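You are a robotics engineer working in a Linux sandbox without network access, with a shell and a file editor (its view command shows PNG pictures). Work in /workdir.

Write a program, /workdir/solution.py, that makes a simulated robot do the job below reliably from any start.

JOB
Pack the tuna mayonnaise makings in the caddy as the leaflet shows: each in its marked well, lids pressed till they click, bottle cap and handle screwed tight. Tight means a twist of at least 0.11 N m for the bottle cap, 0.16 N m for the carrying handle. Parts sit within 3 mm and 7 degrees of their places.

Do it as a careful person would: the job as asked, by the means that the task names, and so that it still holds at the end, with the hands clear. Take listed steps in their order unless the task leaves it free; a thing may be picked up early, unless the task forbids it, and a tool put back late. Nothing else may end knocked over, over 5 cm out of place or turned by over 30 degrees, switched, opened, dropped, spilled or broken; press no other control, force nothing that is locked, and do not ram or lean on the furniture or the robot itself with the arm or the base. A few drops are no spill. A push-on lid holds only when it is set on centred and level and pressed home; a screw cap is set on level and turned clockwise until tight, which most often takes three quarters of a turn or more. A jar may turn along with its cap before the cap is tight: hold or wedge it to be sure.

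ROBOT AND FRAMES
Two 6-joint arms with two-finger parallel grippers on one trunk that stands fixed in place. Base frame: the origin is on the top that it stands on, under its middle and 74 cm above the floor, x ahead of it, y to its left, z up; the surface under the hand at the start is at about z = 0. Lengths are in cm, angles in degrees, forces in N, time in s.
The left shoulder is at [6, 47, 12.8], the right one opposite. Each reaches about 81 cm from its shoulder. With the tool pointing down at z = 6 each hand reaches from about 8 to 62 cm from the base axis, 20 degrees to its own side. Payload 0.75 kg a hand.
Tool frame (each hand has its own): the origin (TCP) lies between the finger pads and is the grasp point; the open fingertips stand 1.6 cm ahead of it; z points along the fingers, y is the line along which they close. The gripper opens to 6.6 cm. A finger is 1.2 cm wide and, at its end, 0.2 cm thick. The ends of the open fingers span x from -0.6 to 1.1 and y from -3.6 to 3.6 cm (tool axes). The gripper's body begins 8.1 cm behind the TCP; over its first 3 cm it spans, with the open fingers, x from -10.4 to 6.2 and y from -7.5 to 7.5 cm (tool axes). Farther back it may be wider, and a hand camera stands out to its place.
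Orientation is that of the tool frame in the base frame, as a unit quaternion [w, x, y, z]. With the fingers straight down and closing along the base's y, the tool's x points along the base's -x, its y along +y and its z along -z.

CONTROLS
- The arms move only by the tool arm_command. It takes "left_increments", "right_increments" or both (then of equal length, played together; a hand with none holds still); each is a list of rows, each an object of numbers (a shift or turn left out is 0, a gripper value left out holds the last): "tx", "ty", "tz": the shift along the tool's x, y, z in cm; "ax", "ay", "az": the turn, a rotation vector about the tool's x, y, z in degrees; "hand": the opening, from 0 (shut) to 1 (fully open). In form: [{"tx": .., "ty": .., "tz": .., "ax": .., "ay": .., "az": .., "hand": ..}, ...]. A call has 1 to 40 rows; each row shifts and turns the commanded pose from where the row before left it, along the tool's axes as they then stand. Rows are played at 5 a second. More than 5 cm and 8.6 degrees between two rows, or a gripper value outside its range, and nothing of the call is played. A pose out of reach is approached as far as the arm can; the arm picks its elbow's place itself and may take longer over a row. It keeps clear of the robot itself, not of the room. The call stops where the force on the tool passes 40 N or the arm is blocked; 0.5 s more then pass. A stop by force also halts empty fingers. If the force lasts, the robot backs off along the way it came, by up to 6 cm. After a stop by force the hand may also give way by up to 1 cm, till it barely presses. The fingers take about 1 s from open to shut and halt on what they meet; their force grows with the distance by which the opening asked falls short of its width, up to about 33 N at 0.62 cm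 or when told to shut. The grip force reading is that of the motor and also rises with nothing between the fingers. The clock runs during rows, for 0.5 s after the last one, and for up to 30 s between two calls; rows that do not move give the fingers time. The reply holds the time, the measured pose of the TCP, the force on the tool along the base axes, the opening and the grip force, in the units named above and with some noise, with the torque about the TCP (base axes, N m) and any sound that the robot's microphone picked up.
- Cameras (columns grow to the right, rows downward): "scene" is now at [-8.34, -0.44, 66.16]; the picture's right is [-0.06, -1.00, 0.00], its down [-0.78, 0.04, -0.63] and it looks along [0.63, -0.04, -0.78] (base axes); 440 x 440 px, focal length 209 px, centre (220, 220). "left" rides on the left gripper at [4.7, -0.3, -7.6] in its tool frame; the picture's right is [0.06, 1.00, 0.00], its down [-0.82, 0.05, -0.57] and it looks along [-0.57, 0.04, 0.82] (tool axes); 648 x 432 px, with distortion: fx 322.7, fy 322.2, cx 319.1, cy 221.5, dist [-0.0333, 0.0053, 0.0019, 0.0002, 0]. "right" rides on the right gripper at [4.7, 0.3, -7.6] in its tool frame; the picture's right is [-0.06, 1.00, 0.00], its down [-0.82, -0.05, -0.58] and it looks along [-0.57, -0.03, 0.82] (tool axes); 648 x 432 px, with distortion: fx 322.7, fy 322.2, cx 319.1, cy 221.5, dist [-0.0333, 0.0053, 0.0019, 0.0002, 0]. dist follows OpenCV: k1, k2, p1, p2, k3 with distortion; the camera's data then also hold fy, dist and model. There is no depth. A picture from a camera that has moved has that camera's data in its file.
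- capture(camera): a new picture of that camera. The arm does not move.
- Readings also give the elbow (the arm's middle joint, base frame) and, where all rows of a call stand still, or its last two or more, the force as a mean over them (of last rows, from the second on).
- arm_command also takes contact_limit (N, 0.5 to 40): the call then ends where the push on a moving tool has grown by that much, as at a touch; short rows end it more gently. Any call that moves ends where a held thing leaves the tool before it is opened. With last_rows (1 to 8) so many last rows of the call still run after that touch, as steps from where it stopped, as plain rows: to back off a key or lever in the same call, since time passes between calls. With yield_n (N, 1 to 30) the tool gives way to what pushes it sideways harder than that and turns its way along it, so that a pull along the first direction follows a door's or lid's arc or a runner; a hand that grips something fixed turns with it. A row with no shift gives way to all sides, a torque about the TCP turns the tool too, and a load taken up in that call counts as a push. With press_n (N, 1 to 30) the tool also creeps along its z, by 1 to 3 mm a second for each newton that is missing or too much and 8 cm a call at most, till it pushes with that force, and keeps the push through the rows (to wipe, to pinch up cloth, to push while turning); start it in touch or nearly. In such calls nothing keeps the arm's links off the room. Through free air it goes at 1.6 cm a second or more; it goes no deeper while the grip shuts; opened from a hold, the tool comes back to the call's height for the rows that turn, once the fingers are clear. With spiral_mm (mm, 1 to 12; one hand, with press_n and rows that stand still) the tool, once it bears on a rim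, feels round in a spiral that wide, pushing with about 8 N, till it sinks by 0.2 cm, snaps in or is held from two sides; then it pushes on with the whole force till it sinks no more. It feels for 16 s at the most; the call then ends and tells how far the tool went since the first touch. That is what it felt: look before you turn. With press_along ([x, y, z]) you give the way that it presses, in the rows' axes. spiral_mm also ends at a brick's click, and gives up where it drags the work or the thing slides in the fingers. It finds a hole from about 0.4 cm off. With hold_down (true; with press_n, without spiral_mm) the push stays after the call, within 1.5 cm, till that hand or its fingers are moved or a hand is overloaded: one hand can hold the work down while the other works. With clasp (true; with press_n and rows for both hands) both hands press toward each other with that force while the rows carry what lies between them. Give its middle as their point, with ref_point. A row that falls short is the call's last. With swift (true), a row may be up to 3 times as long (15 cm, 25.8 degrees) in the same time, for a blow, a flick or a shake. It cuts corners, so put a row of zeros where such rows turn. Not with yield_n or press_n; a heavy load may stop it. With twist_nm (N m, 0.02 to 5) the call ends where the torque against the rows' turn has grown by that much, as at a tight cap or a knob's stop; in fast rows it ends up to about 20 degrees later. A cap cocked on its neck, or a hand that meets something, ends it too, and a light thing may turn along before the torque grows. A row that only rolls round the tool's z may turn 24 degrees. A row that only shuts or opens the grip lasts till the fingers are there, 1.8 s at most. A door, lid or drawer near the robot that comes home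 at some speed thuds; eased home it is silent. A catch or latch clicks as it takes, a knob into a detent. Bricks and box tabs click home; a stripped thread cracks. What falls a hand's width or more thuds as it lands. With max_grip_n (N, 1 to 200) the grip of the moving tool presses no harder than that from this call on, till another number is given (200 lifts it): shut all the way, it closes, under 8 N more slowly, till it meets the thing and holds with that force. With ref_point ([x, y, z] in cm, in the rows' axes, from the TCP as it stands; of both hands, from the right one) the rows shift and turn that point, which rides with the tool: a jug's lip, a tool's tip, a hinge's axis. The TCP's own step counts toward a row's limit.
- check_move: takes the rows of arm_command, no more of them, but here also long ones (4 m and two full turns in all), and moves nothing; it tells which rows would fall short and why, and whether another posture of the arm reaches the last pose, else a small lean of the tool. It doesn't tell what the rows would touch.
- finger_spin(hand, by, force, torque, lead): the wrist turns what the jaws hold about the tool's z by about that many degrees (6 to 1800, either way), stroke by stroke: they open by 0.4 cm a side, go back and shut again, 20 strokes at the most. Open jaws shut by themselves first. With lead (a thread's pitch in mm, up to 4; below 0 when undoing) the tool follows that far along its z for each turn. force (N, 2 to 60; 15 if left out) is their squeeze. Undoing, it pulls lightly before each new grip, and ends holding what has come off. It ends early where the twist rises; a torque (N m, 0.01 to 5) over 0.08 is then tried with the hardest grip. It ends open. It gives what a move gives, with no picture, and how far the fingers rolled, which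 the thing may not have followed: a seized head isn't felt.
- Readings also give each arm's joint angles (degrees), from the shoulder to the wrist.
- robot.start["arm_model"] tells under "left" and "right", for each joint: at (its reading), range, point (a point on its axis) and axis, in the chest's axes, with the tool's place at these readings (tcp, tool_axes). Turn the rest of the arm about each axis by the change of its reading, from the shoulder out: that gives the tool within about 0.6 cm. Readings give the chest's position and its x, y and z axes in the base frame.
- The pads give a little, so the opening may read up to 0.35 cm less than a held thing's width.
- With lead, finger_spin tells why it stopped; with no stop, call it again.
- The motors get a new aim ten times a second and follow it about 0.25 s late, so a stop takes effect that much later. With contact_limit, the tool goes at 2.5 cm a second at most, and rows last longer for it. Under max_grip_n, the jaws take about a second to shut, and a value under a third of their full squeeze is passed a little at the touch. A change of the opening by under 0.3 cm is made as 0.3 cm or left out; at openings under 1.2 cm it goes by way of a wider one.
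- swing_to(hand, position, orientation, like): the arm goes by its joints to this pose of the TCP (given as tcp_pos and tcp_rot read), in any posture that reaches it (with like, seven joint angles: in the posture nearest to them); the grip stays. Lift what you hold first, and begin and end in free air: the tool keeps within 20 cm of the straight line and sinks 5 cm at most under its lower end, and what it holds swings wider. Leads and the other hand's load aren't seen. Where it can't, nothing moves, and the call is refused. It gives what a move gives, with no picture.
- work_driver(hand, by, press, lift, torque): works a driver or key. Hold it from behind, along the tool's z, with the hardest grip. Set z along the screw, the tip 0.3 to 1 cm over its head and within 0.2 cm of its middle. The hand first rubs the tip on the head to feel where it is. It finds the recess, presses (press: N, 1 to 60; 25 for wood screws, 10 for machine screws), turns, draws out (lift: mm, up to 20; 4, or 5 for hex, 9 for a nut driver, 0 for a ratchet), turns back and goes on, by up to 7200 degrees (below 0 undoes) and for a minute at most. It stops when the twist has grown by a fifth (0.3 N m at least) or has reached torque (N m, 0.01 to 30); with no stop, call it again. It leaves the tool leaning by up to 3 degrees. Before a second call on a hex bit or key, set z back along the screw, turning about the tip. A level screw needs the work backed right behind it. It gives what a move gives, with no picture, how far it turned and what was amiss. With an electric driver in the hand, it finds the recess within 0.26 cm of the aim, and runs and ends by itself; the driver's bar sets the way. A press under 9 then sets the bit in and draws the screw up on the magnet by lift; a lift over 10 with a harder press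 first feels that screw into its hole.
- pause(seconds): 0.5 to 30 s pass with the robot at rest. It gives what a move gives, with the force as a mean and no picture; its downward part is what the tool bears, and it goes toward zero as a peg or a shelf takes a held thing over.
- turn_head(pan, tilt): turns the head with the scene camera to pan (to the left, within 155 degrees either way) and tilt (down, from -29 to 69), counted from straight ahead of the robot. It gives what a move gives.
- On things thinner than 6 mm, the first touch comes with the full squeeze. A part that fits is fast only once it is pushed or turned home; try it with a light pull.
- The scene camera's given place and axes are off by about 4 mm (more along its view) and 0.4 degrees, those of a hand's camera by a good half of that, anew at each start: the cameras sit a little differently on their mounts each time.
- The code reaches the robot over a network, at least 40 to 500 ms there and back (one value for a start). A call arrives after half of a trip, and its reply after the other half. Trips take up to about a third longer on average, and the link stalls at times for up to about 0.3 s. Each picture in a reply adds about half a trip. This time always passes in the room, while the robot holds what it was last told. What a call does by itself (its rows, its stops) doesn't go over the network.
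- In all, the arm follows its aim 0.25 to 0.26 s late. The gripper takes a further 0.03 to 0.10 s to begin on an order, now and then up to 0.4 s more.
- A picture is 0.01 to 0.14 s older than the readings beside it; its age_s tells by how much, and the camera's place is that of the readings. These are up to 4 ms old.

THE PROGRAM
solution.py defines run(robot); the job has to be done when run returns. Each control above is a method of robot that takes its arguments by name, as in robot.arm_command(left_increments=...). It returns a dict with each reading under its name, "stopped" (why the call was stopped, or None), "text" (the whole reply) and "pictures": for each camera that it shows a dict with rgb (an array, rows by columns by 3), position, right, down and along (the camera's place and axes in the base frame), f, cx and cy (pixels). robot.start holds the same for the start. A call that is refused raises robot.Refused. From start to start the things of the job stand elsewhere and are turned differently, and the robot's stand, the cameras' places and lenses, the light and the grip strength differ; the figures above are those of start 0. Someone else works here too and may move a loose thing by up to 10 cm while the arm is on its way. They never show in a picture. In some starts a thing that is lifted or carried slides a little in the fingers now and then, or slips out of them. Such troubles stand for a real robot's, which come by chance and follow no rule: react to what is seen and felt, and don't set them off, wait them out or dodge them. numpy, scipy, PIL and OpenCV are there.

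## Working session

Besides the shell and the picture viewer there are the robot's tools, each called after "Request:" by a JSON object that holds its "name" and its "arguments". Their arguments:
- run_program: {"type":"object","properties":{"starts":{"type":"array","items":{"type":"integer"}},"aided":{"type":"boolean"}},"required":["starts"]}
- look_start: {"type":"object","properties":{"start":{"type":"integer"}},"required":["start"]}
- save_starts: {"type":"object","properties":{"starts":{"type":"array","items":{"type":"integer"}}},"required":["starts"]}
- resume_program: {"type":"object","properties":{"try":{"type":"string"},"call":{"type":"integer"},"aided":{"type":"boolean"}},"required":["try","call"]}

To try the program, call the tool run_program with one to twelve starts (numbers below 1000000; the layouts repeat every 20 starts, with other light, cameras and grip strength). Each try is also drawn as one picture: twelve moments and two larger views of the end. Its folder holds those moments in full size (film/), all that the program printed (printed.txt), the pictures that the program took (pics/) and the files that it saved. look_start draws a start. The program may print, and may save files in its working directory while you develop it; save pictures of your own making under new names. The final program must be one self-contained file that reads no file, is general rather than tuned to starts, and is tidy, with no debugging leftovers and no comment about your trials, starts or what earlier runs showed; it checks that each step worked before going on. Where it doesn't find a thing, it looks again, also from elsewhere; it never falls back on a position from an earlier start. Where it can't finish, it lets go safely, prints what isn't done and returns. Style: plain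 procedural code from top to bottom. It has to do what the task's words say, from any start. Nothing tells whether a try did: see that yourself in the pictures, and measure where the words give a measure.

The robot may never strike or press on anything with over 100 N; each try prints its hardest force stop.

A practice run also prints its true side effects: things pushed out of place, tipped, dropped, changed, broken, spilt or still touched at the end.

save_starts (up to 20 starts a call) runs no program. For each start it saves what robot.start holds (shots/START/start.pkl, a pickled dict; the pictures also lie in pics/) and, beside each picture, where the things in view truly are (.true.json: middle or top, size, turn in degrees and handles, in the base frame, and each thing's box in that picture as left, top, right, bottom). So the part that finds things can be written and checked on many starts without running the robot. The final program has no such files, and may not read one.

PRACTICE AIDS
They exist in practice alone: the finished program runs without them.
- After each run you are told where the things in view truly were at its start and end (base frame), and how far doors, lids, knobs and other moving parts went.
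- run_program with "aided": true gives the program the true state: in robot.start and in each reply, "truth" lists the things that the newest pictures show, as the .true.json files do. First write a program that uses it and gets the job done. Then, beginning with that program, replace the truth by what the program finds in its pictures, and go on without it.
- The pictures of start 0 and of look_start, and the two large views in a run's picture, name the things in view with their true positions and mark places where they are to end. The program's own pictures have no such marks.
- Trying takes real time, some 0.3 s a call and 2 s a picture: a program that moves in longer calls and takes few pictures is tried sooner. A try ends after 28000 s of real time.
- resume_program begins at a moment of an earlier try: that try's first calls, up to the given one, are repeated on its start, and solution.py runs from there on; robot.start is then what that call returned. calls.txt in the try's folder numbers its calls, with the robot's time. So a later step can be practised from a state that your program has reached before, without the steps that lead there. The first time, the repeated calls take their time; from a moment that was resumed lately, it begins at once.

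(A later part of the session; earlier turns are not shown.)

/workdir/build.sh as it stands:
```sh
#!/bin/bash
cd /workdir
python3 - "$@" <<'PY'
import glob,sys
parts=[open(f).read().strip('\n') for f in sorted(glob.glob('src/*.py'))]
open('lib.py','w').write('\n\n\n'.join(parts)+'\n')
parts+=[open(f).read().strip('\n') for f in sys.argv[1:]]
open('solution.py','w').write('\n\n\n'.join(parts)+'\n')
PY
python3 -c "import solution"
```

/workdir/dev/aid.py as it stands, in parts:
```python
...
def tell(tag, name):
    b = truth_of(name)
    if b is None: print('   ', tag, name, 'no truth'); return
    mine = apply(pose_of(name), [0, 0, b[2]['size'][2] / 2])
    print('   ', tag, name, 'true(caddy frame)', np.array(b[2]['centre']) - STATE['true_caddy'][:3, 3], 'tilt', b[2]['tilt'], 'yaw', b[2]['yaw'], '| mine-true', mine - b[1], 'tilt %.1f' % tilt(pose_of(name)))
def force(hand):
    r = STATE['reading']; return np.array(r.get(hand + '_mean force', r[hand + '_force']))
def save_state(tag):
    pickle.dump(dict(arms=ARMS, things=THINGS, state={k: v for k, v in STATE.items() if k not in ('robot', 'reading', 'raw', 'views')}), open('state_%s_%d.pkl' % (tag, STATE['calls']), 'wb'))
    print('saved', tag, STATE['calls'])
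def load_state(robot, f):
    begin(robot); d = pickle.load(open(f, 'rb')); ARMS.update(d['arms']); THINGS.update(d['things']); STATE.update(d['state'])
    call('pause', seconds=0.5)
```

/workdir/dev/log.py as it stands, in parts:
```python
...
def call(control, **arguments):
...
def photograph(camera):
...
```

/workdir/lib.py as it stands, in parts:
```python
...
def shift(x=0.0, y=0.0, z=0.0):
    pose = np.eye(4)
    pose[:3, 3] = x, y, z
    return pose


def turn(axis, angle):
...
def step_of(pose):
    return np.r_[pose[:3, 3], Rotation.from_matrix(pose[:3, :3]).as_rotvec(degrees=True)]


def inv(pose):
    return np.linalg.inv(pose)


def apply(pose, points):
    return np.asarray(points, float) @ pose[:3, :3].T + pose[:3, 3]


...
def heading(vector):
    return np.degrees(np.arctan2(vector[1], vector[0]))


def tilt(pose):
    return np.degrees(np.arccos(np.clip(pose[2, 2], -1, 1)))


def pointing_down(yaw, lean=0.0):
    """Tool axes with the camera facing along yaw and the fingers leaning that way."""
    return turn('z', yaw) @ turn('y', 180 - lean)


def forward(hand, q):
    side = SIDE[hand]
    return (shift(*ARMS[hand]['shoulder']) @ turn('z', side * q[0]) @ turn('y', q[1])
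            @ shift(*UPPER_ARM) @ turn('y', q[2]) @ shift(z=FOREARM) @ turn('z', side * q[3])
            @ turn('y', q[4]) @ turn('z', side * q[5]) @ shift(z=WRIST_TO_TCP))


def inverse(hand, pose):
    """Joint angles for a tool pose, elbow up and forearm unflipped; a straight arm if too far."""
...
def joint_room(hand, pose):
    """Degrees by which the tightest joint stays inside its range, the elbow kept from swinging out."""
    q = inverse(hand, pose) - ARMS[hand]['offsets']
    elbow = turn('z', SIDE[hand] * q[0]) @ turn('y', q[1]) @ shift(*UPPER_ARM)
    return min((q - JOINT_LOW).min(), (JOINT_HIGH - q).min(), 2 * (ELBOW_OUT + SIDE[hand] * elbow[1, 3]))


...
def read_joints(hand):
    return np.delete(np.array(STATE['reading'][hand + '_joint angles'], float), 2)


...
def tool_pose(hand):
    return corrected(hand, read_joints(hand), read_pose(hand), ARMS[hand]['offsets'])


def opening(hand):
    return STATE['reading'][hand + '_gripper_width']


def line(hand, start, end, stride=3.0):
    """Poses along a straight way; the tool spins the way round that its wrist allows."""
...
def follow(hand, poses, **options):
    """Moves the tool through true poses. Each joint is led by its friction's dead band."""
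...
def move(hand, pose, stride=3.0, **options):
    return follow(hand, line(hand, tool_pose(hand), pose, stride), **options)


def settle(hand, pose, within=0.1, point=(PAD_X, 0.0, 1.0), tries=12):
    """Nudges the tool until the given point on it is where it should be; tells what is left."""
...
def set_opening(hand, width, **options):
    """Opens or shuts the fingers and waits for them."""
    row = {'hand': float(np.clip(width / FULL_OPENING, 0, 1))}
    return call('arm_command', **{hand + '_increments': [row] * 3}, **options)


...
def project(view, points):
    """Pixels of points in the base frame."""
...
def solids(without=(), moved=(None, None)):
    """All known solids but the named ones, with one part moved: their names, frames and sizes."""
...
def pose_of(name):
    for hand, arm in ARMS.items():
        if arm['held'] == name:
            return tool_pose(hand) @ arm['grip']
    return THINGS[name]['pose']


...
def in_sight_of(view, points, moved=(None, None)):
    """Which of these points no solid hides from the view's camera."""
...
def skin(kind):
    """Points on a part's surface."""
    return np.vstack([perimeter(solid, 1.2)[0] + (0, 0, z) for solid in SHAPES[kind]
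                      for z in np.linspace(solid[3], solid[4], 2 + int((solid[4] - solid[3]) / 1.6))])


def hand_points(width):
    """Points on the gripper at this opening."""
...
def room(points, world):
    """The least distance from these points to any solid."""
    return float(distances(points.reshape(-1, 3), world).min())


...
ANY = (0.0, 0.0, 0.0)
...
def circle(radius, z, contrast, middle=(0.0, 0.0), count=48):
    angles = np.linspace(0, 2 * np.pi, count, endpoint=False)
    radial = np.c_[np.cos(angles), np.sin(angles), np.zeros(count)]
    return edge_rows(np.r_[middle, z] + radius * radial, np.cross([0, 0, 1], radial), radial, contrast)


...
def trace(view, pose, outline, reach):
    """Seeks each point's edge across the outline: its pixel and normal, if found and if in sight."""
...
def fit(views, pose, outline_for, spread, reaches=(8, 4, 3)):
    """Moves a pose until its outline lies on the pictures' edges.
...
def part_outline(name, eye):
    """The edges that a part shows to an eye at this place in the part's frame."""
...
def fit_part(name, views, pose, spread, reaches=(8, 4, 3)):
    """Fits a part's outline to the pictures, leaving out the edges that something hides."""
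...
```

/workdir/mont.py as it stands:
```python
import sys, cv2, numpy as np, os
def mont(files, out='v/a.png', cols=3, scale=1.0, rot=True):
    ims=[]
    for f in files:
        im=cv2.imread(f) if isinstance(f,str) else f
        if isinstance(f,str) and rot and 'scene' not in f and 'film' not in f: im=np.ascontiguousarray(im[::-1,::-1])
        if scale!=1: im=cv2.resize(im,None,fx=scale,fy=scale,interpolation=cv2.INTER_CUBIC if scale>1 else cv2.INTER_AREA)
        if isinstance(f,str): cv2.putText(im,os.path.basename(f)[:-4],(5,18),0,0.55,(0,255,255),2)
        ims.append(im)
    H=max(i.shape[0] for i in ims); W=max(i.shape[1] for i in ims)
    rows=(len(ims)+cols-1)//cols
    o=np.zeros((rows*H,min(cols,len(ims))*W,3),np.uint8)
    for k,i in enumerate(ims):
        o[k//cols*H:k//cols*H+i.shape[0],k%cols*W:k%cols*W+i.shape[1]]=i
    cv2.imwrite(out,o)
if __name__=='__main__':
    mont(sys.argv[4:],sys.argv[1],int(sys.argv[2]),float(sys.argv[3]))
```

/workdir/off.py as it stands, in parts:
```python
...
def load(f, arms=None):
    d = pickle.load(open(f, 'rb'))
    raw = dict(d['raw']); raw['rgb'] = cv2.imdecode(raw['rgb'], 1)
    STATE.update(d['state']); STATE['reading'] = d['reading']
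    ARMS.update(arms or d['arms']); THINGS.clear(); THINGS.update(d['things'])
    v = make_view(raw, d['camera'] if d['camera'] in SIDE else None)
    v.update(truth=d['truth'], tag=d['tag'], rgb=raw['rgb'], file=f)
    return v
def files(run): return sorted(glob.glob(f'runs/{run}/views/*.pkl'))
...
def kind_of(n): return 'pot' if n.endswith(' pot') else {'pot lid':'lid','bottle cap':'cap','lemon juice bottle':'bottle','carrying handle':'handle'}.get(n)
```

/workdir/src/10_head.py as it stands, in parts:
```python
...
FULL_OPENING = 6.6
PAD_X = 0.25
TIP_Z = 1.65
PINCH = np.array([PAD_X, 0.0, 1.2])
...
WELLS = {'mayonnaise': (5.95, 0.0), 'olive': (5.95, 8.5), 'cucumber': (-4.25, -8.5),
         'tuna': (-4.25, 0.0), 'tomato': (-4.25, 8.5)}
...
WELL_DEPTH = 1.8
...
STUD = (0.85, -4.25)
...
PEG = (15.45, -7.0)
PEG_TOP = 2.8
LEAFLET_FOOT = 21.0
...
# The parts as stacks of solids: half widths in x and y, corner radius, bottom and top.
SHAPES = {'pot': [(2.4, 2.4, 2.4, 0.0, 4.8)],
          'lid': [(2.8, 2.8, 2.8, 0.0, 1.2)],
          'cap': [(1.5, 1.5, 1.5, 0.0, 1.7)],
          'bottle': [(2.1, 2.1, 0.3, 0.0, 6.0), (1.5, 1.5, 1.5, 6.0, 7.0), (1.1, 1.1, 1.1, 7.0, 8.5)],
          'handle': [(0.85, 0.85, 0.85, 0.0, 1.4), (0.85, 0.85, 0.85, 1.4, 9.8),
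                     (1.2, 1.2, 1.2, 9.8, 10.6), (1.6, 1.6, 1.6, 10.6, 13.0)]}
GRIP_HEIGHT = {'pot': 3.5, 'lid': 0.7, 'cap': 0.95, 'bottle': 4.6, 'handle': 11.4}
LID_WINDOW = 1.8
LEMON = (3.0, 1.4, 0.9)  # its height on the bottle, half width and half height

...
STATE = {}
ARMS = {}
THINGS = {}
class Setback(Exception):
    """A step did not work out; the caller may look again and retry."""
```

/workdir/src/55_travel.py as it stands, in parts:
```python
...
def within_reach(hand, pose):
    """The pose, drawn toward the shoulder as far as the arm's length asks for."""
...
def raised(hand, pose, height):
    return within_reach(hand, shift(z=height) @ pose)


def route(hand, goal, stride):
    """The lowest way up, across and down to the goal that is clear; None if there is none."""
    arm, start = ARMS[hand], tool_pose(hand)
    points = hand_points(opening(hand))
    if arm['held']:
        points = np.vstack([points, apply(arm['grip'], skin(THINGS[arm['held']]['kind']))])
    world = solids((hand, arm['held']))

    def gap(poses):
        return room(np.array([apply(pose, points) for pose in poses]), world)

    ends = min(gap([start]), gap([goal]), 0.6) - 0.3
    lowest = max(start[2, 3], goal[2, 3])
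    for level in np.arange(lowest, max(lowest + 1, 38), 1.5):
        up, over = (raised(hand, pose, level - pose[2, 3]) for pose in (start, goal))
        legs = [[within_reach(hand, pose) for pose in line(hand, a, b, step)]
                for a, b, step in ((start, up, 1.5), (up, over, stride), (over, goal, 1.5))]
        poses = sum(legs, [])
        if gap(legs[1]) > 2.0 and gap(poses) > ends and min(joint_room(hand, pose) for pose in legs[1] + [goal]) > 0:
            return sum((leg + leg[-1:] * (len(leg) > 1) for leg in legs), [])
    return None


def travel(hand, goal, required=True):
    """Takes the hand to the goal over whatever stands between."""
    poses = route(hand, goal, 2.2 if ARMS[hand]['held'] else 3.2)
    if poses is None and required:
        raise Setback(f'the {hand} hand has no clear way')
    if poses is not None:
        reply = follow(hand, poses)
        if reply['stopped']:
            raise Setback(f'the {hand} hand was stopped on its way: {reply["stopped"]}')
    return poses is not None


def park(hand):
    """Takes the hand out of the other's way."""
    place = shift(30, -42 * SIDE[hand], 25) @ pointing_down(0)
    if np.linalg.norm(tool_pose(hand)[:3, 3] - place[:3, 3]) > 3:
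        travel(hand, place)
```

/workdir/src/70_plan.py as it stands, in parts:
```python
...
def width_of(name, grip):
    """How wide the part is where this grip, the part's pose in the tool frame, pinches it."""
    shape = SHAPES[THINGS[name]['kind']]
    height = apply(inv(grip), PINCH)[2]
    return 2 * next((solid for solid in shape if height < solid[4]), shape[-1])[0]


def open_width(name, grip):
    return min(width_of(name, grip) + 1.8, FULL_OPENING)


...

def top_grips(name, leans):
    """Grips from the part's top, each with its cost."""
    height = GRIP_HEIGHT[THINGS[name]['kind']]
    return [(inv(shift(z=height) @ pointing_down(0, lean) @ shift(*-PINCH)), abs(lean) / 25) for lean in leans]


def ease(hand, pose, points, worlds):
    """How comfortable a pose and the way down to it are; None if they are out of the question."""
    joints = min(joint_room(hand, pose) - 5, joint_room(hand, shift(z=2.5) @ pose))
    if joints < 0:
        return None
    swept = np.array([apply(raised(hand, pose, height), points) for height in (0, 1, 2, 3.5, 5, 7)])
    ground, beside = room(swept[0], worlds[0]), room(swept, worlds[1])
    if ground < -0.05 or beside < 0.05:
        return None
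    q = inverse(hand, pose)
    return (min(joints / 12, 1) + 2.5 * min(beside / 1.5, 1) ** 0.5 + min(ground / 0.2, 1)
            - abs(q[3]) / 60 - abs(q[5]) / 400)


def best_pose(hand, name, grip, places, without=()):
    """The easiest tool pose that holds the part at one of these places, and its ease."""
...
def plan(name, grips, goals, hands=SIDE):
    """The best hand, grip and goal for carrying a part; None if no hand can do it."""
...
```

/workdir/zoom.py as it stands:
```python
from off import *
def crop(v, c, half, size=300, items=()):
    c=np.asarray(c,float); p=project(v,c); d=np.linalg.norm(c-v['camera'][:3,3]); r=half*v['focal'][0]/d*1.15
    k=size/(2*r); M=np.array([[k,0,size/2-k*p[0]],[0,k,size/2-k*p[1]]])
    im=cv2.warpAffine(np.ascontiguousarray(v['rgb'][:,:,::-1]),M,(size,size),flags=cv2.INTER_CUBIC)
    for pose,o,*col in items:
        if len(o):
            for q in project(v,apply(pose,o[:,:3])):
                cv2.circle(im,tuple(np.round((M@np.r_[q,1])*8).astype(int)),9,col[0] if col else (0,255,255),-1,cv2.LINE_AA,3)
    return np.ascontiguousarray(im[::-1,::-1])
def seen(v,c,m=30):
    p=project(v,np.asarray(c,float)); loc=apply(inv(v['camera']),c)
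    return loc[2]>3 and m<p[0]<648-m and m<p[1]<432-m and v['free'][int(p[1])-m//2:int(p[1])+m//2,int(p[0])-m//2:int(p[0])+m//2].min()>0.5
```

View /workdir/v/a.png

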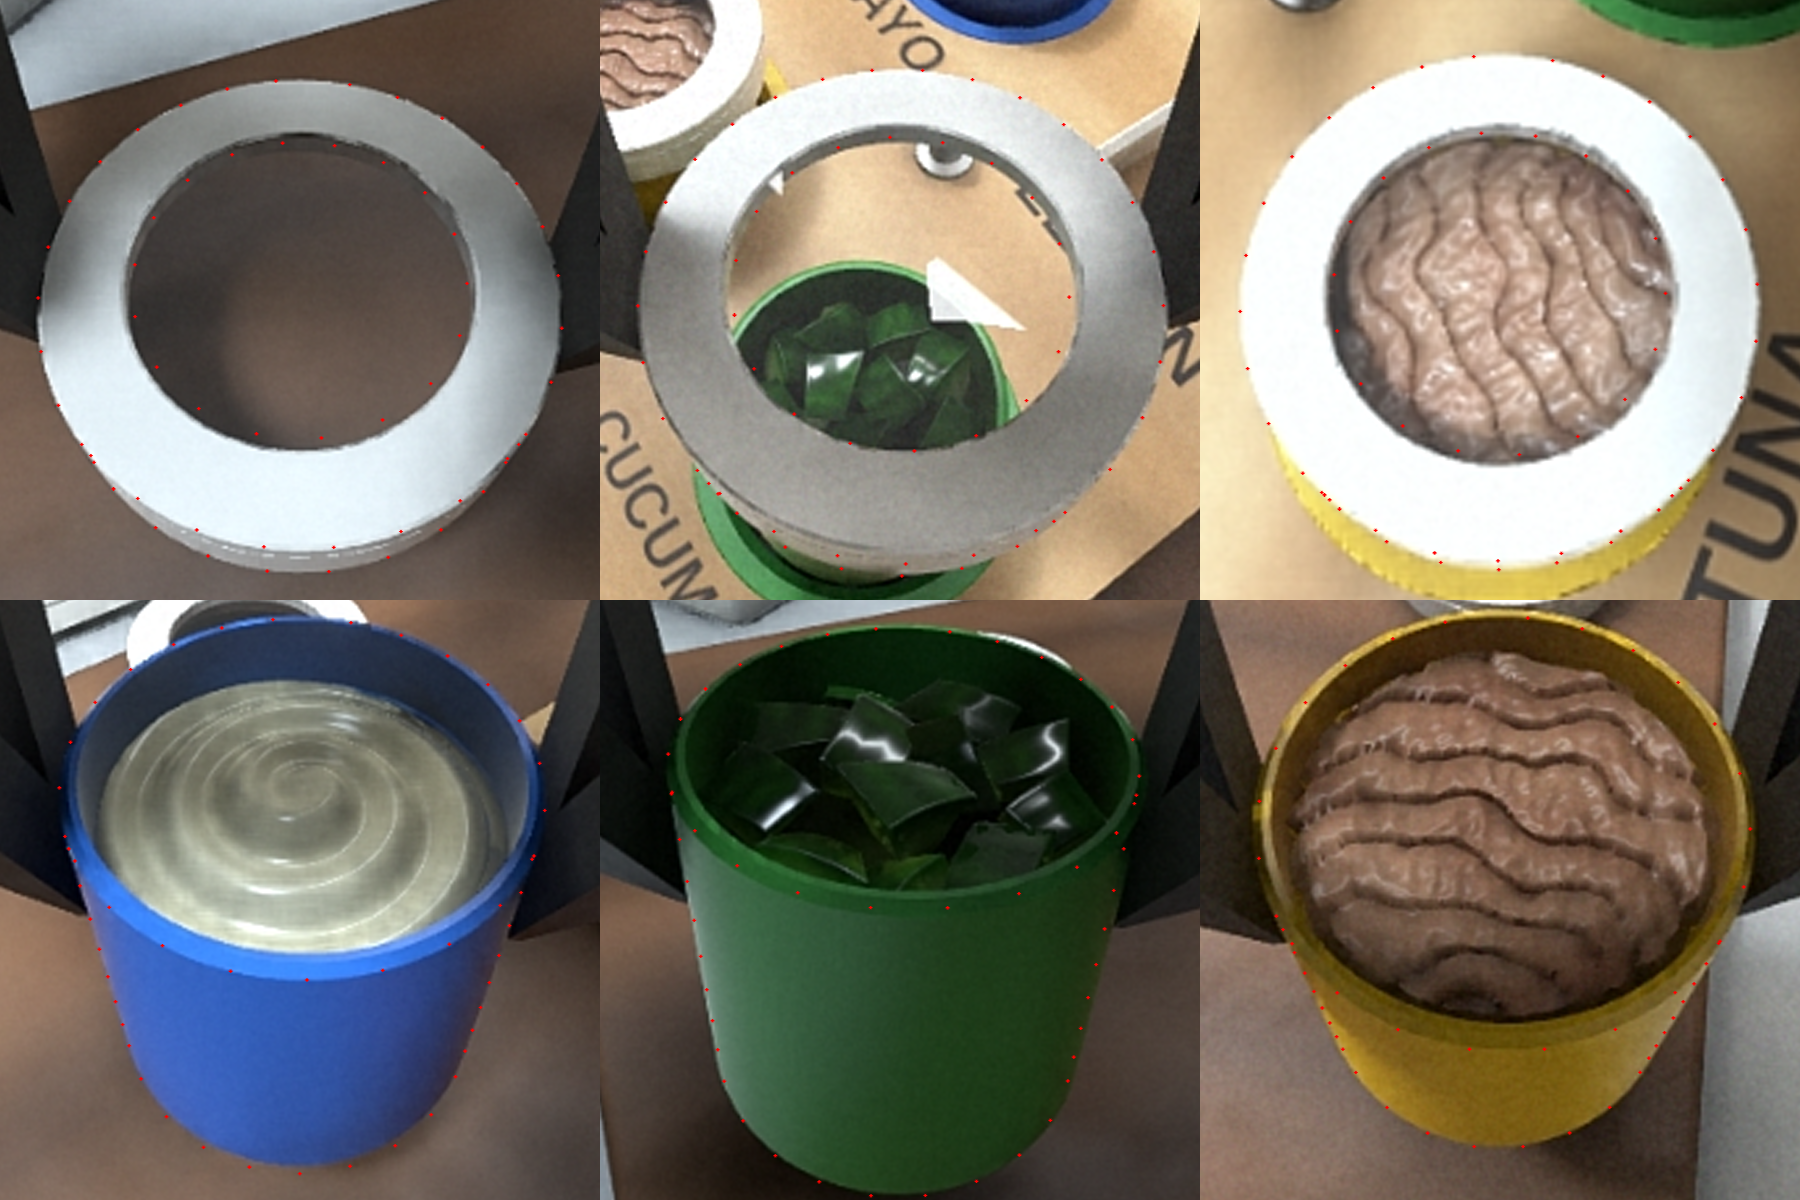

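```bash
cd /workdir && cat > shapefit.py <<'E'
from zoom import *
from off import kind_of
import sys, lib
from scipy.optimize import minimize
def dataset(kind, runs, maxd=24, n=30):
    D=[]
    for run in runs:
        F=files(run); last=pickle.load(open(F[-1],'rb'))
        for f in F:
            v=load(f,last['arms'])
            if not v['hand'] or v['tag'] in('cal','survey'): continue
            C=last['state']['caddy']; M=C@inv(last['state'].get('true_caddy',shift(31.75,-3,4.2)))
            for t in v['truth']:
                if kind_of(t['name'])!=kind or (t['tilt']>0 and kind not in('handle','bottle')) or 0<t['tilt']<80: continue
                c=apply(M,t['centre']); d=np.linalg.norm(v['camera'][:3,3]-c)
                if d>maxd or not seen(v,c,24): continue
                if kind=='pot' and abs(t['centre'][2]-4.8)<.05: continue
                D.append((d,v,t,c,C))
    D.sort(key=lambda x:x[0]); D=D[:n//2]+D[n//2:][::max(1,(len(D)-n//2)//(n//2))]
    out=[]
    for d,v,t,c,C in D:
        STATE['caddy']=C; THINGS.clear(); THINGS[kind]={'kind':kind,'pose':None}; h=t['size'][2]; best=None
        for a in ARMS.values(): a['held']=None
        for az in ([0] if t['tilt']==0 else range(0,360,10)):
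            P=shift(*c)@(turn('z',t['yaw']) if t['tilt']==0 else turn('z',az)@turn('y',t['tilt']))@shift(z=-h/2)
            r=fit_part(kind,[v],P,(.3,.3,.3*(t['tilt']>0),4*(t['tilt']>0),0,2*(kind=='bottle' and t['tilt']==0)),(12,6,3))
            if best is None or r['agree']>best['agree']: best=r
        P=best['pose']; P[2,3]+=c[2]-apply(P,[0,0,h/2])[2]
        out.append((v,P,C,t['tilt']>0,d))
    return out
def score(kind,D,verbose=False):
    tot=0; S=[]
    for v,P,C,lying,d in D:
        STATE['caddy']=C
        sp=(.05,.3,.3,2,.3,0) if lying else (.3,.3,.06,.3,.3,2*(kind=='bottle'))
        r=fit_part(kind,[v],P,sp,(6,3))
        o=part_outline(kind,apply(inv(r['pose']),v['camera'][:3,3])); o=o[in_sight_of(v,apply(r['pose'],o[:,:3]),(kind,r['pose']))]
        px,nm,found,sight=trace(v,r['pose'],o,3); m=((project(v,apply(r['pose'],o[:,:3]))-px)*nm).sum(1)
        st=step_of(inv(P)@r['pose'])
        tot+=(np.exp(-m**2/2/0.7**2)*found)[sight].mean()-0.3*abs(r['pose'][2,3]-P[2,3])
        if verbose:
            q=fit_part(kind,[v],r['pose'],(.5,.5,.5,6,6,2*(kind=='bottle')),(6,3,3)); T=v['tool']
            dz=q['pose'][2,3]-P[2,3]; ax=T[:3,:3].T@(q['pose'][:3,2]-P[:3,2])*57.3; S.append((d,r['share'],dz,ax[0],ax[1]))
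    if verbose:
        S=np.array(S)
        for sel in (S[:,0]<13,S[:,0]>=13):
            if sel.any(): print('  n',sel.sum(),'d,share,dz,tiltx,tilty mean',S[sel].mean(0),'sd',S[sel].std(0))
    return -tot/len(D)
def rod(r,a,b): return (r,r,r,a,b)
def setp(kind,p):
    if kind=='pot': SHAPES['pot'][0]=rod(*p)
    if kind=='cap': SHAPES['cap'][0]=rod(*p)
    if kind=='lid': SHAPES['lid'][0]=rod(*p[:3]); lib.LID_WINDOW=p[3]
    if kind=='bottle': SHAPES['bottle'][:]=[(p[0],p[0],p[1],p[2],p[3]),rod(1.5,p[3],7),rod(p[4],7,p[5])]; lib.LEMON=tuple(p[6:9])
    if kind=='handle': SHAPES['handle'][:]=[rod(p[0],p[1],1.4),rod(p[2],1.4,9.8),rod(1.2,9.8,p[4]),rod(p[3],p[4],p[5])]
P0={'pot':[2.4,.1,4.65],'cap':[1.45,0,1.6],'lid':[2.8,0,1.2,1.9],'bottle':[2.1,.3,.1,6,1.05,8.4,3.4,1.3,.9],'handle':[.8,0,.8,1.6,10.8,12.7]}
if __name__=='__main__':
    kind=sys.argv[1]; p=np.array(P0[kind],float); setp(kind,p)
    D=dataset(kind,sys.argv[2:]); print(kind,len(D)); best=score(kind,D,True)
    for step in (.08,.04,.02):
        for rep in range(2):
            for i in range(len(p)):
                for sg in (1,-1):
                    while True:
                        q=p.copy(); q[i]+=sg*step; setp(kind,q); s=score(kind,D)
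                        if s<best-1e-3: best,p=s,q
                        else: break
        print(step,p,best)
    setp(kind,p); score(kind,D,True)
E
export OMP_NUM_THREADS=1 OPENBLAS_NUM_THREADS=1
(python3 shapefit.py pot 009_start0 008_start3 008_start12 > v/pot.txt 2>&1 &); python3 shapefit.py lid 010_start0 008_start3 008_start12 008_start4; sleep 5; cat v/pot.txt
```

```text
lid 33
  n 9 d,share,dz,tiltx,tilty mean [ 9.37  0.87 -0.08  0.29 -0.05] sd [1.95 0.03 0.08 0.32 0.26]
  n 24 d,share,dz,tiltx,tilty mean [19.79  0.87 -0.1   0.43  0.14] sd [3.11 0.04 0.12 0.35 0.72]
0.08 [2.8  0.   1.12 1.9 ] -0.7804877180419187
0.04 [2.8  0.   1.12 1.9 ] -0.7804877180419187
0.02 [2.8  0.   1.12 1.9 ] -0.7804877180419187
  n 9 d,share,dz,tiltx,tilty mean [ 9.37  0.87  0.    0.19 -0.02] sd [1.95 0.04 0.07 0.38 0.23]
  n 24 d,share,dz,tiltx,tilty mean [19.79  0.88 -0.01  0.36  0.15] sd [3.11 0.04 0.12 0.39 0.72]
pot 25
  n 6 d,share,dz,tiltx,tilty mean [10.48  0.75 -0.05 -0.91  0.22] sd [0.2  0.2  0.14 0.91 0.46]
  n 19 d,share,dz,tiltx,tilty mean [19.52  0.68 -0.3  -0.59 -0.02] sd [2.23 0.14 0.23 1.02 0.7 ]
0.08 [2.4  0.18 4.73] -0.6293198891626808
0.04 [2.4  0.18 4.73] -0.6293198891626808
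0.02 [2.4  0.18 4.73] -0.6293198891626808
  n 6 d,share,dz,tiltx,tilty mean [10.48  0.7  -0.1  -0.69  0.23] sd [0.2  0.23 0.13 0.87 0.35]
  n 19 d,share,dz,tiltx,tilty mean [19.52  0.69 -0.35 -0.49 -0.06] sd [2.23 0.15 0.23 0.99 0.66]
```

```bash
cd /workdir && export OMP_NUM_THREADS=1 OPENBLAS_NUM_THREADS=1
(python3 shapefit.py bottle 008_start0 008_start3 008_start12 008_start4 008_start15 > v/b.txt 2>&1 &); python3 shapefit.py handle 008_start0 008_start3 008_start12 008_start4 008_start15;  python3 shapefit.py cap 008_start0 008_start3 008_start12 008_start4 008_start15; sleep 15; cat v/b.txt
cat > an13.py <<'E'
from zoom import *
ims=[]
for f in files('009_start0')[17:]+files('010_start0')[:8]:
    v=load(f); c=apply(STATE['caddy'],[*STUD,0.7])
    if seen(v,c,30) and in_sight_of(v,c[None]+[[0,0,.8]]).all():
        r=fit([v],STATE['caddy'],caddy_outline,(.3,.3,.1,.2,.2,.2),(8,4,3))
        o=np.vstack([circle(.4,1.4,ANY,STUD,16),circle(.7,0.1,ANY,STUD,24)])
        ims.append((np.linalg.norm(v['camera'][:3,3]-c),crop(v,c,1.3,380,[(r['pose'],o,(0,0,255))])))
ims.sort(key=lambda x:x[0]); mont([i[1] for i in ims[:5]],'v/a.png',5)
E
python3 an13.py
```

```text
handle 5
  n 5 d,share,dz,tiltx,tilty mean [20.71  0.69  0.1  -0.43  0.02] sd [0.22 0.13 0.16 0.37 0.49]
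0.08 [ 0.88 -0.08  0.8   1.6  10.8  12.7 ] -0.6257986955056427
0.04 [ 0.88 -0.08  0.84  1.56 10.76 12.7 ] -0.6681629139191527
0.02 [ 0.88 -0.1   0.82  1.56 10.76 12.7 ] -0.6738055366894476
  n 5 d,share,dz,tiltx,tilty mean [20.71  0.81  0.09  0.03  0.24] sd [0.22 0.1  0.14 0.27 0.39]
cap 5
  n 5 d,share,dz,tiltx,tilty mean [22.11  0.74 -0.22 -2.43  0.1 ] sd [1.39 0.12 0.22 1.56 0.69]
0.08 [ 1.45 -0.08  1.52] -0.639049572513476
0.04 [ 1.45 -0.08  1.52] -0.639049572513476
0.02 [ 1.45 -0.08  1.52] -0.639049572513476
  n 5 d,share,dz,tiltx,tilty mean [22.11  0.76 -0.16 -2.4   0.1 ] sd [1.39 0.11 0.23 1.57 0.75]
bottle 5
  n 5 d,share,dz,tiltx,tilty mean [20.29  0.58 -0.35  0.56  0.1 ] sd [0.49 0.06 0.04 0.28 0.38]
0.08 [2.02 0.22 0.26 6.08 1.05 8.4  3.48 1.3  0.9 ] -0.5572134262604884
0.04 [2.02 0.26 0.3  6.12 1.01 8.52 3.48 1.3  0.94] -0.5894493803614751
0.02 [2.04 0.28 0.28 6.12 1.01 8.5  3.48 1.3  0.94] -0.6109122607815263
  n 5 d,share,dz,tiltx,tilty mean [20.29  0.71  0.01  0.78  0.09] sd [0.49 0.05 0.06 0.29 0.46]
```

View /workdir/v/a.png

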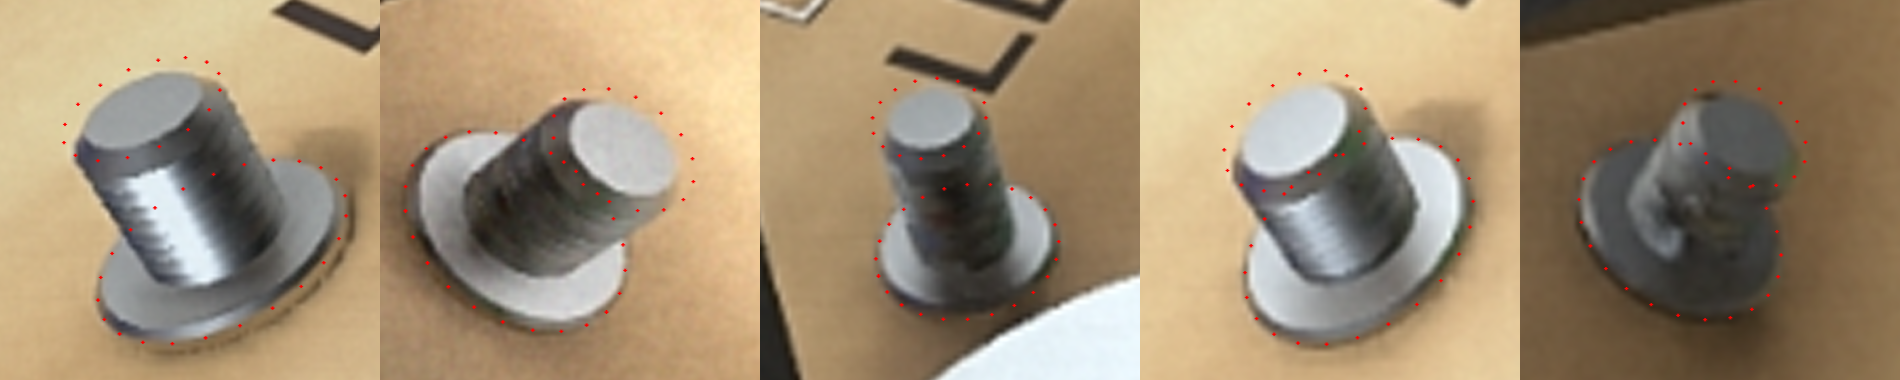

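```bash
cd /workdir && python3 - <<'E'
p='/workdir/src/10_head.py'; s=open(p).read()
a=s.index("SHAPES = "); b=s.index("GRIP_HEIGHT")
s=s[:a]+"""SHAPES = {'pot': [(2.4, 2.4, 2.4, 0.15, 4.7)],
          'lid': [(2.8, 2.8, 2.8, 0.0, 1.13)],
          'cap': [(1.45, 1.45, 1.45, 0.0, 1.6)],
          'bottle': [(2.07, 2.07, 0.28, 0.2, 6.12), (1.5, 1.5, 1.5, 6.12, 7.0), (1.02, 1.02, 1.02, 7.0, 8.5)],
          'handle': [(0.87, 0.87, 0.87, 0.0, 1.4), (0.81, 0.81, 0.81, 1.4, 9.8),
                     (1.2, 1.2, 1.2, 9.8, 10.8), (1.58, 1.58, 1.58, 10.8, 12.8)]}
"""+s[b:]
s=s.replace("LID_WINDOW = 1.8","LID_WINDOW = 1.9\nLID_SEAT = 4.1").replace("LEMON = (3.0, 1.4, 0.9)","LEMON = (3.48, 1.3, 0.93)")
s=s.replace("'handle': 11.4}","'handle': 11.6}\nSIDE_GRIP_HEIGHT = {'bottle': 2.2, 'handle': 7.0}\nSQUEEZE = 22")
open(p,'w').write(s)
p='/workdir/src/70_plan.py'; s=open(p).read()
a=s.index("def top_grips"); b=s.index("def ease")
s=s[:a]+'''def grips_of(name, leans):
    """Grips that lean this far from the part's axis, each with its cost."""
    kind, grips = THINGS[name]['kind'], []
    for lean in leans:
        across = abs(lean) > 45
        height = SIDE_GRIP_HEIGHT[kind] if across else GRIP_HEIGHT[kind]
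        pose = shift(z=height) @ pointing_down(0, lean) @ shift(*-PINCH) @ shift(z=0.3 * across)
        grips.append((inv(pose), abs(abs(lean) - 90 * across) / 25))
    return grips


'''+s[b:]
s=s.replace("""    swept = np.array([apply(raised(hand, pose, height), points) for height in (0, 1, 2, 3.5, 5, 7)])
""","""    way = [raised(hand, pose, height) for height in (0, 1, 2, 3.5, 5, 7)] + [pose @ shift(z=-back) for back in (2, 4, 6)]
    swept = np.array([apply(station, points) for station in way])
""")
s=s.replace("""    joints = min(joint_room(hand, pose) - 5, joint_room(hand, shift(z=2.5) @ pose))
""","""    if pose[2, 2] > -0.7:
        return None
    joints = min(joint_room(hand, pose) - 5, joint_room(hand, shift(z=2.5) @ pose))
""")
open(p,'w').write(s)
p='/workdir/src/55_travel.py'; s=open(p).read()
a=s.index("def route"); b=s.index("def travel")
s=s[:a]+'''def gap_along(hand, poses):
    """How near the hand and its load come to anything at these poses."""
    arm, points = ARMS[hand], hand_points(opening(hand))
    if arm['held']:
        points = np.vstack([points, apply(arm['grip'], skin(THINGS[arm['held']]['kind']))])
    return room(np.array([apply(pose, points) for pose in poses]), solids((hand, arm['held'])))


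def route(hand, goal, stride):
    """The lowest way up, across and down to the goal that is clear; None if there is none."""
    start = tool_pose(hand)
    ends = min(gap_along(hand, [start, goal]), 0.6) - 0.3
    lowest = max(start[2, 3], goal[2, 3])
    for level in np.arange(lowest, max(lowest + 1, 38), 1.5):
        up, over = (raised(hand, pose, level - pose[2, 3]) for pose in (start, goal))
        legs = [[within_reach(hand, pose) for pose in line(hand, a, b, step)]
                for a, b, step in ((start, up, 1.5), (up, over, stride), (over, goal, 1.5))]
        if (gap_along(hand, legs[1]) > 2.0 and gap_along(hand, legs[0] + legs[2]) > ends
                and min(joint_room(hand, pose) for pose in legs[1] + [goal]) > 0):
            return sum((leg + leg[-1:] * (len(leg) > 1) for leg in legs), [])
    return None


def swing(hand, goal):
    """Takes the hand to the goal joint by joint, which leads safely through a straight wrist."""
    start, end = inverse(hand, tool_pose(hand)), inverse(hand, goal)
    count = int(np.abs(end - start).max() / 5) + 2
    poses = [forward(hand, start + part * (end - start)) for part in np.linspace(0, 1, count)[1:]]
    if gap_along(hand, poses) < 0.5 or follow(hand, poses)['stopped']:
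        raise Setback(f'the {hand} hand could not be turned')


'''+s[b:]
open(p,'w').write(s)
E
cat > src/75_handle.py <<'E'
# ---------------------------------------------------------------- picking up and setting down

def other(hand):
    return 'left' if hand == 'right' else 'right'


def heard(reply, *sounds):
    return any(line.startswith('heard') and sound in line for line in reply['text'].split('\n') for sound in sounds)


def look_at(hand, name):
    """Looks at a part from where the hand is and corrects its pose; tells how far it was off."""
    view, before = photograph(hand), pose_of(name)
    upright = tilt(before) < 3
    spread = (0.6, 0.6, 0.3, 0.5, 0.5, 5 * (name == 'bottle')) if upright else (0.5, 0.5, 0.5, 4, 4, 2 * (name == 'bottle'))
    result = fit_part(name, [view], before, spread, (20, 10, 4, 3))
    STATE['last'] = result
    THINGS[name]['pose'] = result['pose']
    return np.linalg.norm(result['pose'][:3, 3] - before[:3, 3])


def check_grip(hand):
    """Measures how the part sits in the fingers and returns the picture."""
    arm = ARMS[hand]
    name, view = arm['held'], photograph(hand)
    at_pinch = shift(*apply(inv(arm['grip']), PINCH))
    result = fit_part(name, [view], pose_of(name), (0.3, 0.3, 0.3, 3, 3, 2 * (name == 'bottle')), (16, 8, 4, 3))
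    STATE['last'] = result
    arm['grip'] = inv(view['tool']) @ result['pose']
    return view


def close_on(hand, name, grasp):
    """Brings the open fingers round the part and shuts them on it."""
    grip = inv(grasp) @ pose_of(name)
    near = grasp @ shift(z=-2.0)
    set_opening(hand, open_width(name, grip))
    move(hand, near, 1.0)
    settle(hand, near, 0.2)
    move(hand, grasp, 0.5)
    settle(hand, grasp, 0.12, tries=4)
    call('arm_command', **{hand + '_increments': [{'hand': 0.0}] * 6}, max_grip_n=SQUEEZE)
    if abs(opening(hand) - width_of(name, grip)) > 0.6:
        raise Setback(f'the fingers did not shut on the {name} as they should')
    grip = inv(tool_pose(hand)) @ pose_of(name)
    return shift(y=-apply(grip, [0, 0, apply(inv(grip), PINCH)[2]])[1]) @ grip


def pick(hand, name, grip):
    park(other(hand))
    set_opening(hand, FULL_OPENING)
    grasp = best_pose(hand, name, grip, [pose_of(name)])[0]
    travel(hand, raised(hand, grasp @ shift(z=-6), 1))
    look_at(hand, name)
    grasp = best_pose(hand, name, grip, [pose_of(name)])[0]
    ARMS[hand].update(grip=close_on(hand, name, grasp), held=name)
    move(hand, raised(hand, grasp, 3), 0.8)
    check_grip(hand)


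def resight_caddy(view):
    result = fit([view], STATE['caddy'], caddy_outline, (0.4, 0.4, 0.15, 0.1, 0.1, 0.7), (12, 6, 3))
    STATE['last'] = result
    return result['pose'] @ inv(STATE['caddy'])


def bring(hand, seat, mouth, without=()):
    """Carries the held part until its foot hovers over the mouth, which is that far above its seat."""
    arm = ARMS[hand]
    tool = best_pose(hand, arm['held'], arm['grip'], [seat], without)[0]
    seat = tool @ arm['grip']
    travel(hand, raised(hand, tool, mouth + 4.5))
    seat = resight_caddy(check_grip(hand)) @ seat
    hover = shift(z=mouth + 0.6) @ seat @ inv(arm['grip'])
    move(hand, hover, 1.0)
    settle(hand, hover, 0.07, arm['grip'][:3, 3])
    return seat


def press(hand, force, rows=8, **options):
    """Pushes straight down with this force."""
    down = (-tool_pose(hand)[2, :3]).tolist()
    return call('arm_command', **{hand + '_increments': [{}] * rows}, press_n=force, press_along=down, **options)


def let_go(hand):
    """Opens the fingers and draws them back."""
    arm = ARMS[hand]
    name = arm['held']
    THINGS[name]['pose'] = pose_of(name)
    set_opening(hand, open_width(name, arm['grip']))
    arm['held'] = None
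    move(hand, within_reach(hand, tool_pose(hand) @ shift(z=-6)), 1.0)


def hand_over(name):
    """The left hand turns its load upright in front of the board and the right takes it from above."""
    spot = apply(STATE['caddy'], (*STAGE, 0))
    yaw = heading(spot - ARMS['left']['shoulder'])
    level = shift(spot[0], spot[1], 9.5) @ pointing_down(yaw, 90) @ shift(*-PINCH)
    travel('left', shift(spot[0], spot[1], 15) @ pointing_down(yaw) @ shift(*-PINCH))
    swing('left', level)
    settle('left', level, 0.3)
    check_grip('left')
    THINGS[name]['pose'] = pose_of(name)
    grip = grips_of(name, [0])[0][0]
    grasp = best_pose('right', name, grip, [pose_of(name)])[0]
    set_opening('right', FULL_OPENING)
    travel('right', raised('right', grasp, 5.5))
    view = photograph('right')
    result = fit_part(name, [view], pose_of(name), (0.5, 0.5, 0.5, 1.5, 1.5, 2 * (name == 'bottle')), (20, 10, 4, 3))
    STATE['last'] = result
    ARMS['left']['grip'] = inv(tool_pose('left')) @ result['pose']
    grasp = best_pose('right', name, grip, [pose_of(name)])[0]
    grip = close_on('right', name, grasp)
    set_opening('left', FULL_OPENING)
    ARMS['left']['held'] = None
    ARMS['right'].update(held=name, grip=grip)
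    move('left', level @ shift(z=-5), 1.0)
    travel_back = shift(spot[0], spot[1], 19) @ pointing_down(yaw) @ shift(x=20)
    swing('left', travel_back)
    park('left')
    check_grip('right')
E
sed -i "s/^PEG_TOP = 2.8/PEG_TOP = 2.8\nSTAGE = (-17.0, 3.0)/" src/10_head.py
cat > dev/trace.py <<'E'
def _wrap(fn, after):
    orig = globals()[fn]
    def w(*a, **k):
        r = orig(*a, **k); after(r, *a, **k); return r
    globals()[fn] = w
def _q():
    r = STATE.get('last'); return '%d %.2f' % (r['agree'], r['share']) if r else '-'
_wrap('look_at', lambda r, hand, name, *a, **k: tell('[%d] look %s' % (STATE['calls'], _q()), name))
_wrap('check_grip', lambda r, hand, *a, **k: tell('[%d] grip %s' % (STATE['calls'], _q()), ARMS[hand]['held']))
_wrap('close_on', lambda r, hand, name, grasp, *a, **k: print('    [%d] closed' % STATE['calls'], hand, name, opening(hand), step_of(inv(grasp) @ tool_pose(hand)), 'q', read_joints(hand)))
_wrap('resight_caddy', lambda r, *a, **k: print('    caddy', _q(), step_of(inv(STATE['caddy']) @ r @ STATE['caddy'])))
_wrap('bring', lambda r, hand, *a, **k: tell('[%d] hover' % STATE['calls'], ARMS[hand]['held']))
def _p(r, hand, f, *a, **k):
    print('    [%d] press %g' % (STATE['calls'], f), 'F', force(hand), 'tcp', apply(inv(STATE['caddy']), tool_pose(hand)[:3, 3]))
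    if ARMS[hand]['held']: tell('pressed', ARMS[hand]['held'])
_wrap('press', _p)
def extra(r): return [l for l in r['text'].split('\n') if not l.startswith(('left', 'right', 'chest', 'head', 'time_s'))]
E
cat > dev/t5.py <<'E'
def run(robot):
    load_state(robot, '/workdir/runs/009_start0/state_pots_177.pkl')
    for n in WELLS: THINGS[n]['pose'] = STATE['caddy'] @ shift(*WELLS[n], -WELL_DEPTH)
    STATE['tag'] = 'lids'
    lids = [n for n in THINGS if n.startswith('lid')]; pots = list(WELLS); k = 0
    while lids:
        goals = {p: (THINGS[p]['pose'] @ shift(z=LID_SEAT), (p,)) for p in pots}
        plans = {n: plan(n, grips_of(n, (0, 10, 20, 28)), goals) for n in lids}
        name = max((n for n in lids if plans[n]), key=lambda n: plans[n]['ease']); p = plans[name]; hand = p['hand']; pot = p['goal']
        print(name, hand, pot, 'lean %.0f' % (180 - tilt(p['grip'])), 'ease %.2f' % p['ease'])
        pick(hand, name, p['grip'])
        seat = bring(hand, goals[pot][0], 0.7, (pot,))
        move(hand, shift(z=0.1) @ seat @ inv(ARMS[hand]['grip']), 0.3); tell('down', name)
        press(hand, 6)
        call('pause', seconds=0.5); print('    after', force(hand))
        at = tool_pose(hand); let_go(hand); print('    let go', step_of(inv(at) @ tool_pose(hand)))
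        look_at(hand, name)
        set_opening(hand, 0)
        top = tool_pose(hand); top[:3, 3] += apply(pose_of(name), [0, 0, 1.2]) - apply(top, [PAD_X, 0, TIP_Z])
        move(hand, shift(z=0.6) @ top, 1.0); settle(hand, shift(z=0.6) @ top, 0.15)
        for f in (10, 16, 22, 30):
            r = press(hand, f, 10); tell('pushed', name)
            if heard(r, 'snap'): break
        move(hand, raised(hand, top, 5), 1.0)
        lids.remove(name); pots.remove(pot); k += 1
    park(hand); save_state('lids')
E
./build.sh dev/log.py dev/aid.py dev/trace.py dev/t5.py
```

```text
(no output)
```

Request:
{"name": "resume_program", "arguments": {"try": "009_start0", "call": 177, "aided": true}}

```text
start 0: the program ran to its end; ended at 562 s after 158 calls; force stops 0; side effects: none; picture: runs/011_start0/film.png
truly, at the start (base frame, cm): red tomato pot middle [32.0, 16.0, 3.6], turned -90.0 degrees; yellow tuna pot middle [30.6, -39.3, 3.6], turned -165.0 degrees; green cucumber pot middle [35.1, 32.9, 3.6], turned 34.0 degrees; purple olive pot middle [29.5, -24.5, 3.6], turned 103.0 degrees; blue mayonnaise pot middle [40.0, 16.0, 3.6], turned -90.0 degrees; lemon juice bottle middle [58.0, 31.2, 2.1], turned -55.0 degrees; pot lid middle [40.0, -22.0, 1.8], turned -90.0 degrees; pot lid middle [41.9, -37.6, 1.8], turned 66.0 degrees; pot lid middle [44.3, 26.6, 1.8], turned 176.0 degrees; pot lid middle [48.2, 11.1, 1.8], turned -132.0 degrees; pot lid middle [42.2, -29.2, 1.8], turned -180.0 degrees; bottle cap middle [46.7, -17.8, 2.1], turned 120.0 degrees; carrying handle middle [47.8, -8.0, 2.3], turned -60.0 degrees; wooden caddy middle [31.7, -3.0, 3.4], turned -90.0 degrees; makings board middle [36.0, -3.0, 1.4], turned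 -90.0 degrees; caddy leaflet middle [63.0, -3.0, 13.3], turned -90.0 degrees
truly, at the end (base frame, cm): red tomato pot middle [27.5, 5.6, 4.8], turned -101.0 degrees; yellow tuna pot middle [27.5, -2.9, 4.8], turned -120.0 degrees; green cucumber pot middle [27.6, -11.4, 4.8], turned -9.0 degrees; purple olive pot middle [37.7, 5.5, 4.8], turned 120.0 degrees; blue mayonnaise pot middle [37.7, -3.1, 4.8], turned -109.0 degrees; lemon juice bottle middle [58.0, 31.2, 2.1], turned -55.0 degrees; pot lid middle [37.7, -3.1, 7.0], turned -98.0 degrees; pot lid middle [27.6, -11.4, 7.0], turned 114.0 degrees; pot lid middle [27.5, -2.9, 7.0], turned 128.0 degrees; pot lid middle [37.7, 5.5, 7.0], turned -107.0 degrees; pot lid middle [27.5, 5.6, 7.0], turned -141.0 degrees; bottle cap middle [46.7, -17.8, 2.1], turned 120.0 degrees; carrying handle middle [47.8, -8.0, 2.2], turned -60.0 degrees; small orange t-shirt middle [17.2, 71.8, 3.2], its own corners (two of the hem, then the upper outer ends) [[25.1, 72.3, 0.1], [17.9, 71.5, 0.1], [12.3, 81.7, 0.1], [22.7, 64.1, 0.1]], the middle of its top edge [8.8, 74.1, 0.5], 20% lying open; wooden caddy middle [31.8, -3.0, 3.4], turned -90.0 degrees
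e(caddy frame) [-4.35  8.6   4.2 ] tilt 2 yaw -140.0 | mine-true [ 0.12 -0.05  0.06] tilt 0.2
    down lid 5 true(caddy frame) [-4.25  8.7   3.4 ] tilt 2 yaw -140.0 | mine-true [ 0.08 -0.01  0.08] tilt 0.3
    [294] press 6 F [3.2  7.85 4.96] tcp [-4.11  9.04  4.5 ]
    pressed lid 5 true(caddy frame) [-4.15  8.8   3.2 ] tilt 8 yaw -142.0 | mine-true [ 0.01  0.04 -0.01] tilt 1.4
    after [2.49 6.63 6.46]
    let go [ 0.37 -0.04 -5.39 -0.03  0.57  0.12]
    [298] look 102 0.89 lid 5 true(caddy frame) [-4.25  8.6   2.9 ] tilt 0 yaw -141.0 | mine-true [0.07 0.03 0.03] tilt 1.4
    [302] press 10 F [2.06 5.67 6.7 ] tcp [-4.2   8.86  5.2 ]
    pushed lid 5 true(caddy frame) [-4.15  8.7   2.9 ] tilt 0 yaw -141.0 | mine-true [-0.03 -0.07  0.03] tilt 1.4
   [303] heard: snap
    [303] press 16 F [-1.16 -3.13 14.83] tcp [-4.18  8.85  5.16]
    pushed lid 5 true(caddy frame) [-4.15  8.7   2.8 ] tilt 1 yaw -141.0 | mine-true [-0.03 -0.07  0.13] tilt 1.4
lid 4 left olive lean 0 ease 8.91
    [308] look 105 0.93 lid 4 true(caddy frame) [16.45 14.1  -2.4 ] tilt 0 yaw -132.0 | mine-true [0.02 0.02 0.04] tilt 0.1
    [317] closed left lid 4 5.49 [-0.14  0.05 -0.06 -0.09 -0.15 -0.05] q [ 41.7  47.5  53.1  -2.7  78.4 -29.1]
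    [319] grip 94 0.94 lid 4 true(caddy frame) [16.15 14.3  -0.4 ] tilt 1 yaw -132.0 | mine-true [0.04 0.   0.08] tilt 0.8
    [321] grip 82 0.82 lid 4 true(caddy frame) [6.05 8.5  8.3 ] tilt 0 yaw -110.0 | mine-true [-0.01 -0.    0.04] tilt 0.3
    caddy 66 0.99 [0.03 0.02 0.01 0.   0.   0.01]
    [323] hover lid 4 true(caddy frame) [5.95 8.6  4.2 ] tilt 0 yaw -110.0 | mine-true [ 0.01 -0.05  0.07] tilt 0.0
    down lid 4 true(caddy frame) [5.95 8.5  3.1 ] tilt 0 yaw -110.0 | mine-true [-0.   -0.01 -0.03] tilt 0.1
    [325] press 6 F [ 0.88 -0.84  7.59] tcp [6.24 8.12 4.23]
    pressed lid 4 true(caddy frame) [5.95 8.4  2.9 ] tilt 0 yaw -109.0 | mine-true [ 0.09 -0.03 -0.05] tilt 0.4
    after [ 0.6 -0.2  7.3]
    let go [ 0.16  0.05 -5.   -0.22  1.28  0.12]
    [329] look 102 0.90 lid 4 true(caddy frame) [5.95 8.4  2.9 ] tilt 0 yaw -107.0 | mine-true [0.03 0.03 0.05] tilt 0.3
    [332] press 10 F [ 0.98 -0.9   8.83] tcp [6.3  8.1  5.12]
    pushed lid 4 true(caddy frame) [6.05 8.4  2.9 ] tilt 0 yaw -107.0 | mine-true [-0.07  0.03  0.05] tilt 0.3
   [333] heard: snap
    [333] press 16 F [-0.4   0.85 15.76] tcp [6.32 8.11 5.04]
    pushed lid 4 true(caddy frame) [6.05 8.4  2.8 ] tilt 0 yaw -107.0 | mine-true [-0.07  0.03  0.15] tilt 0.3
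saved lids 335
```

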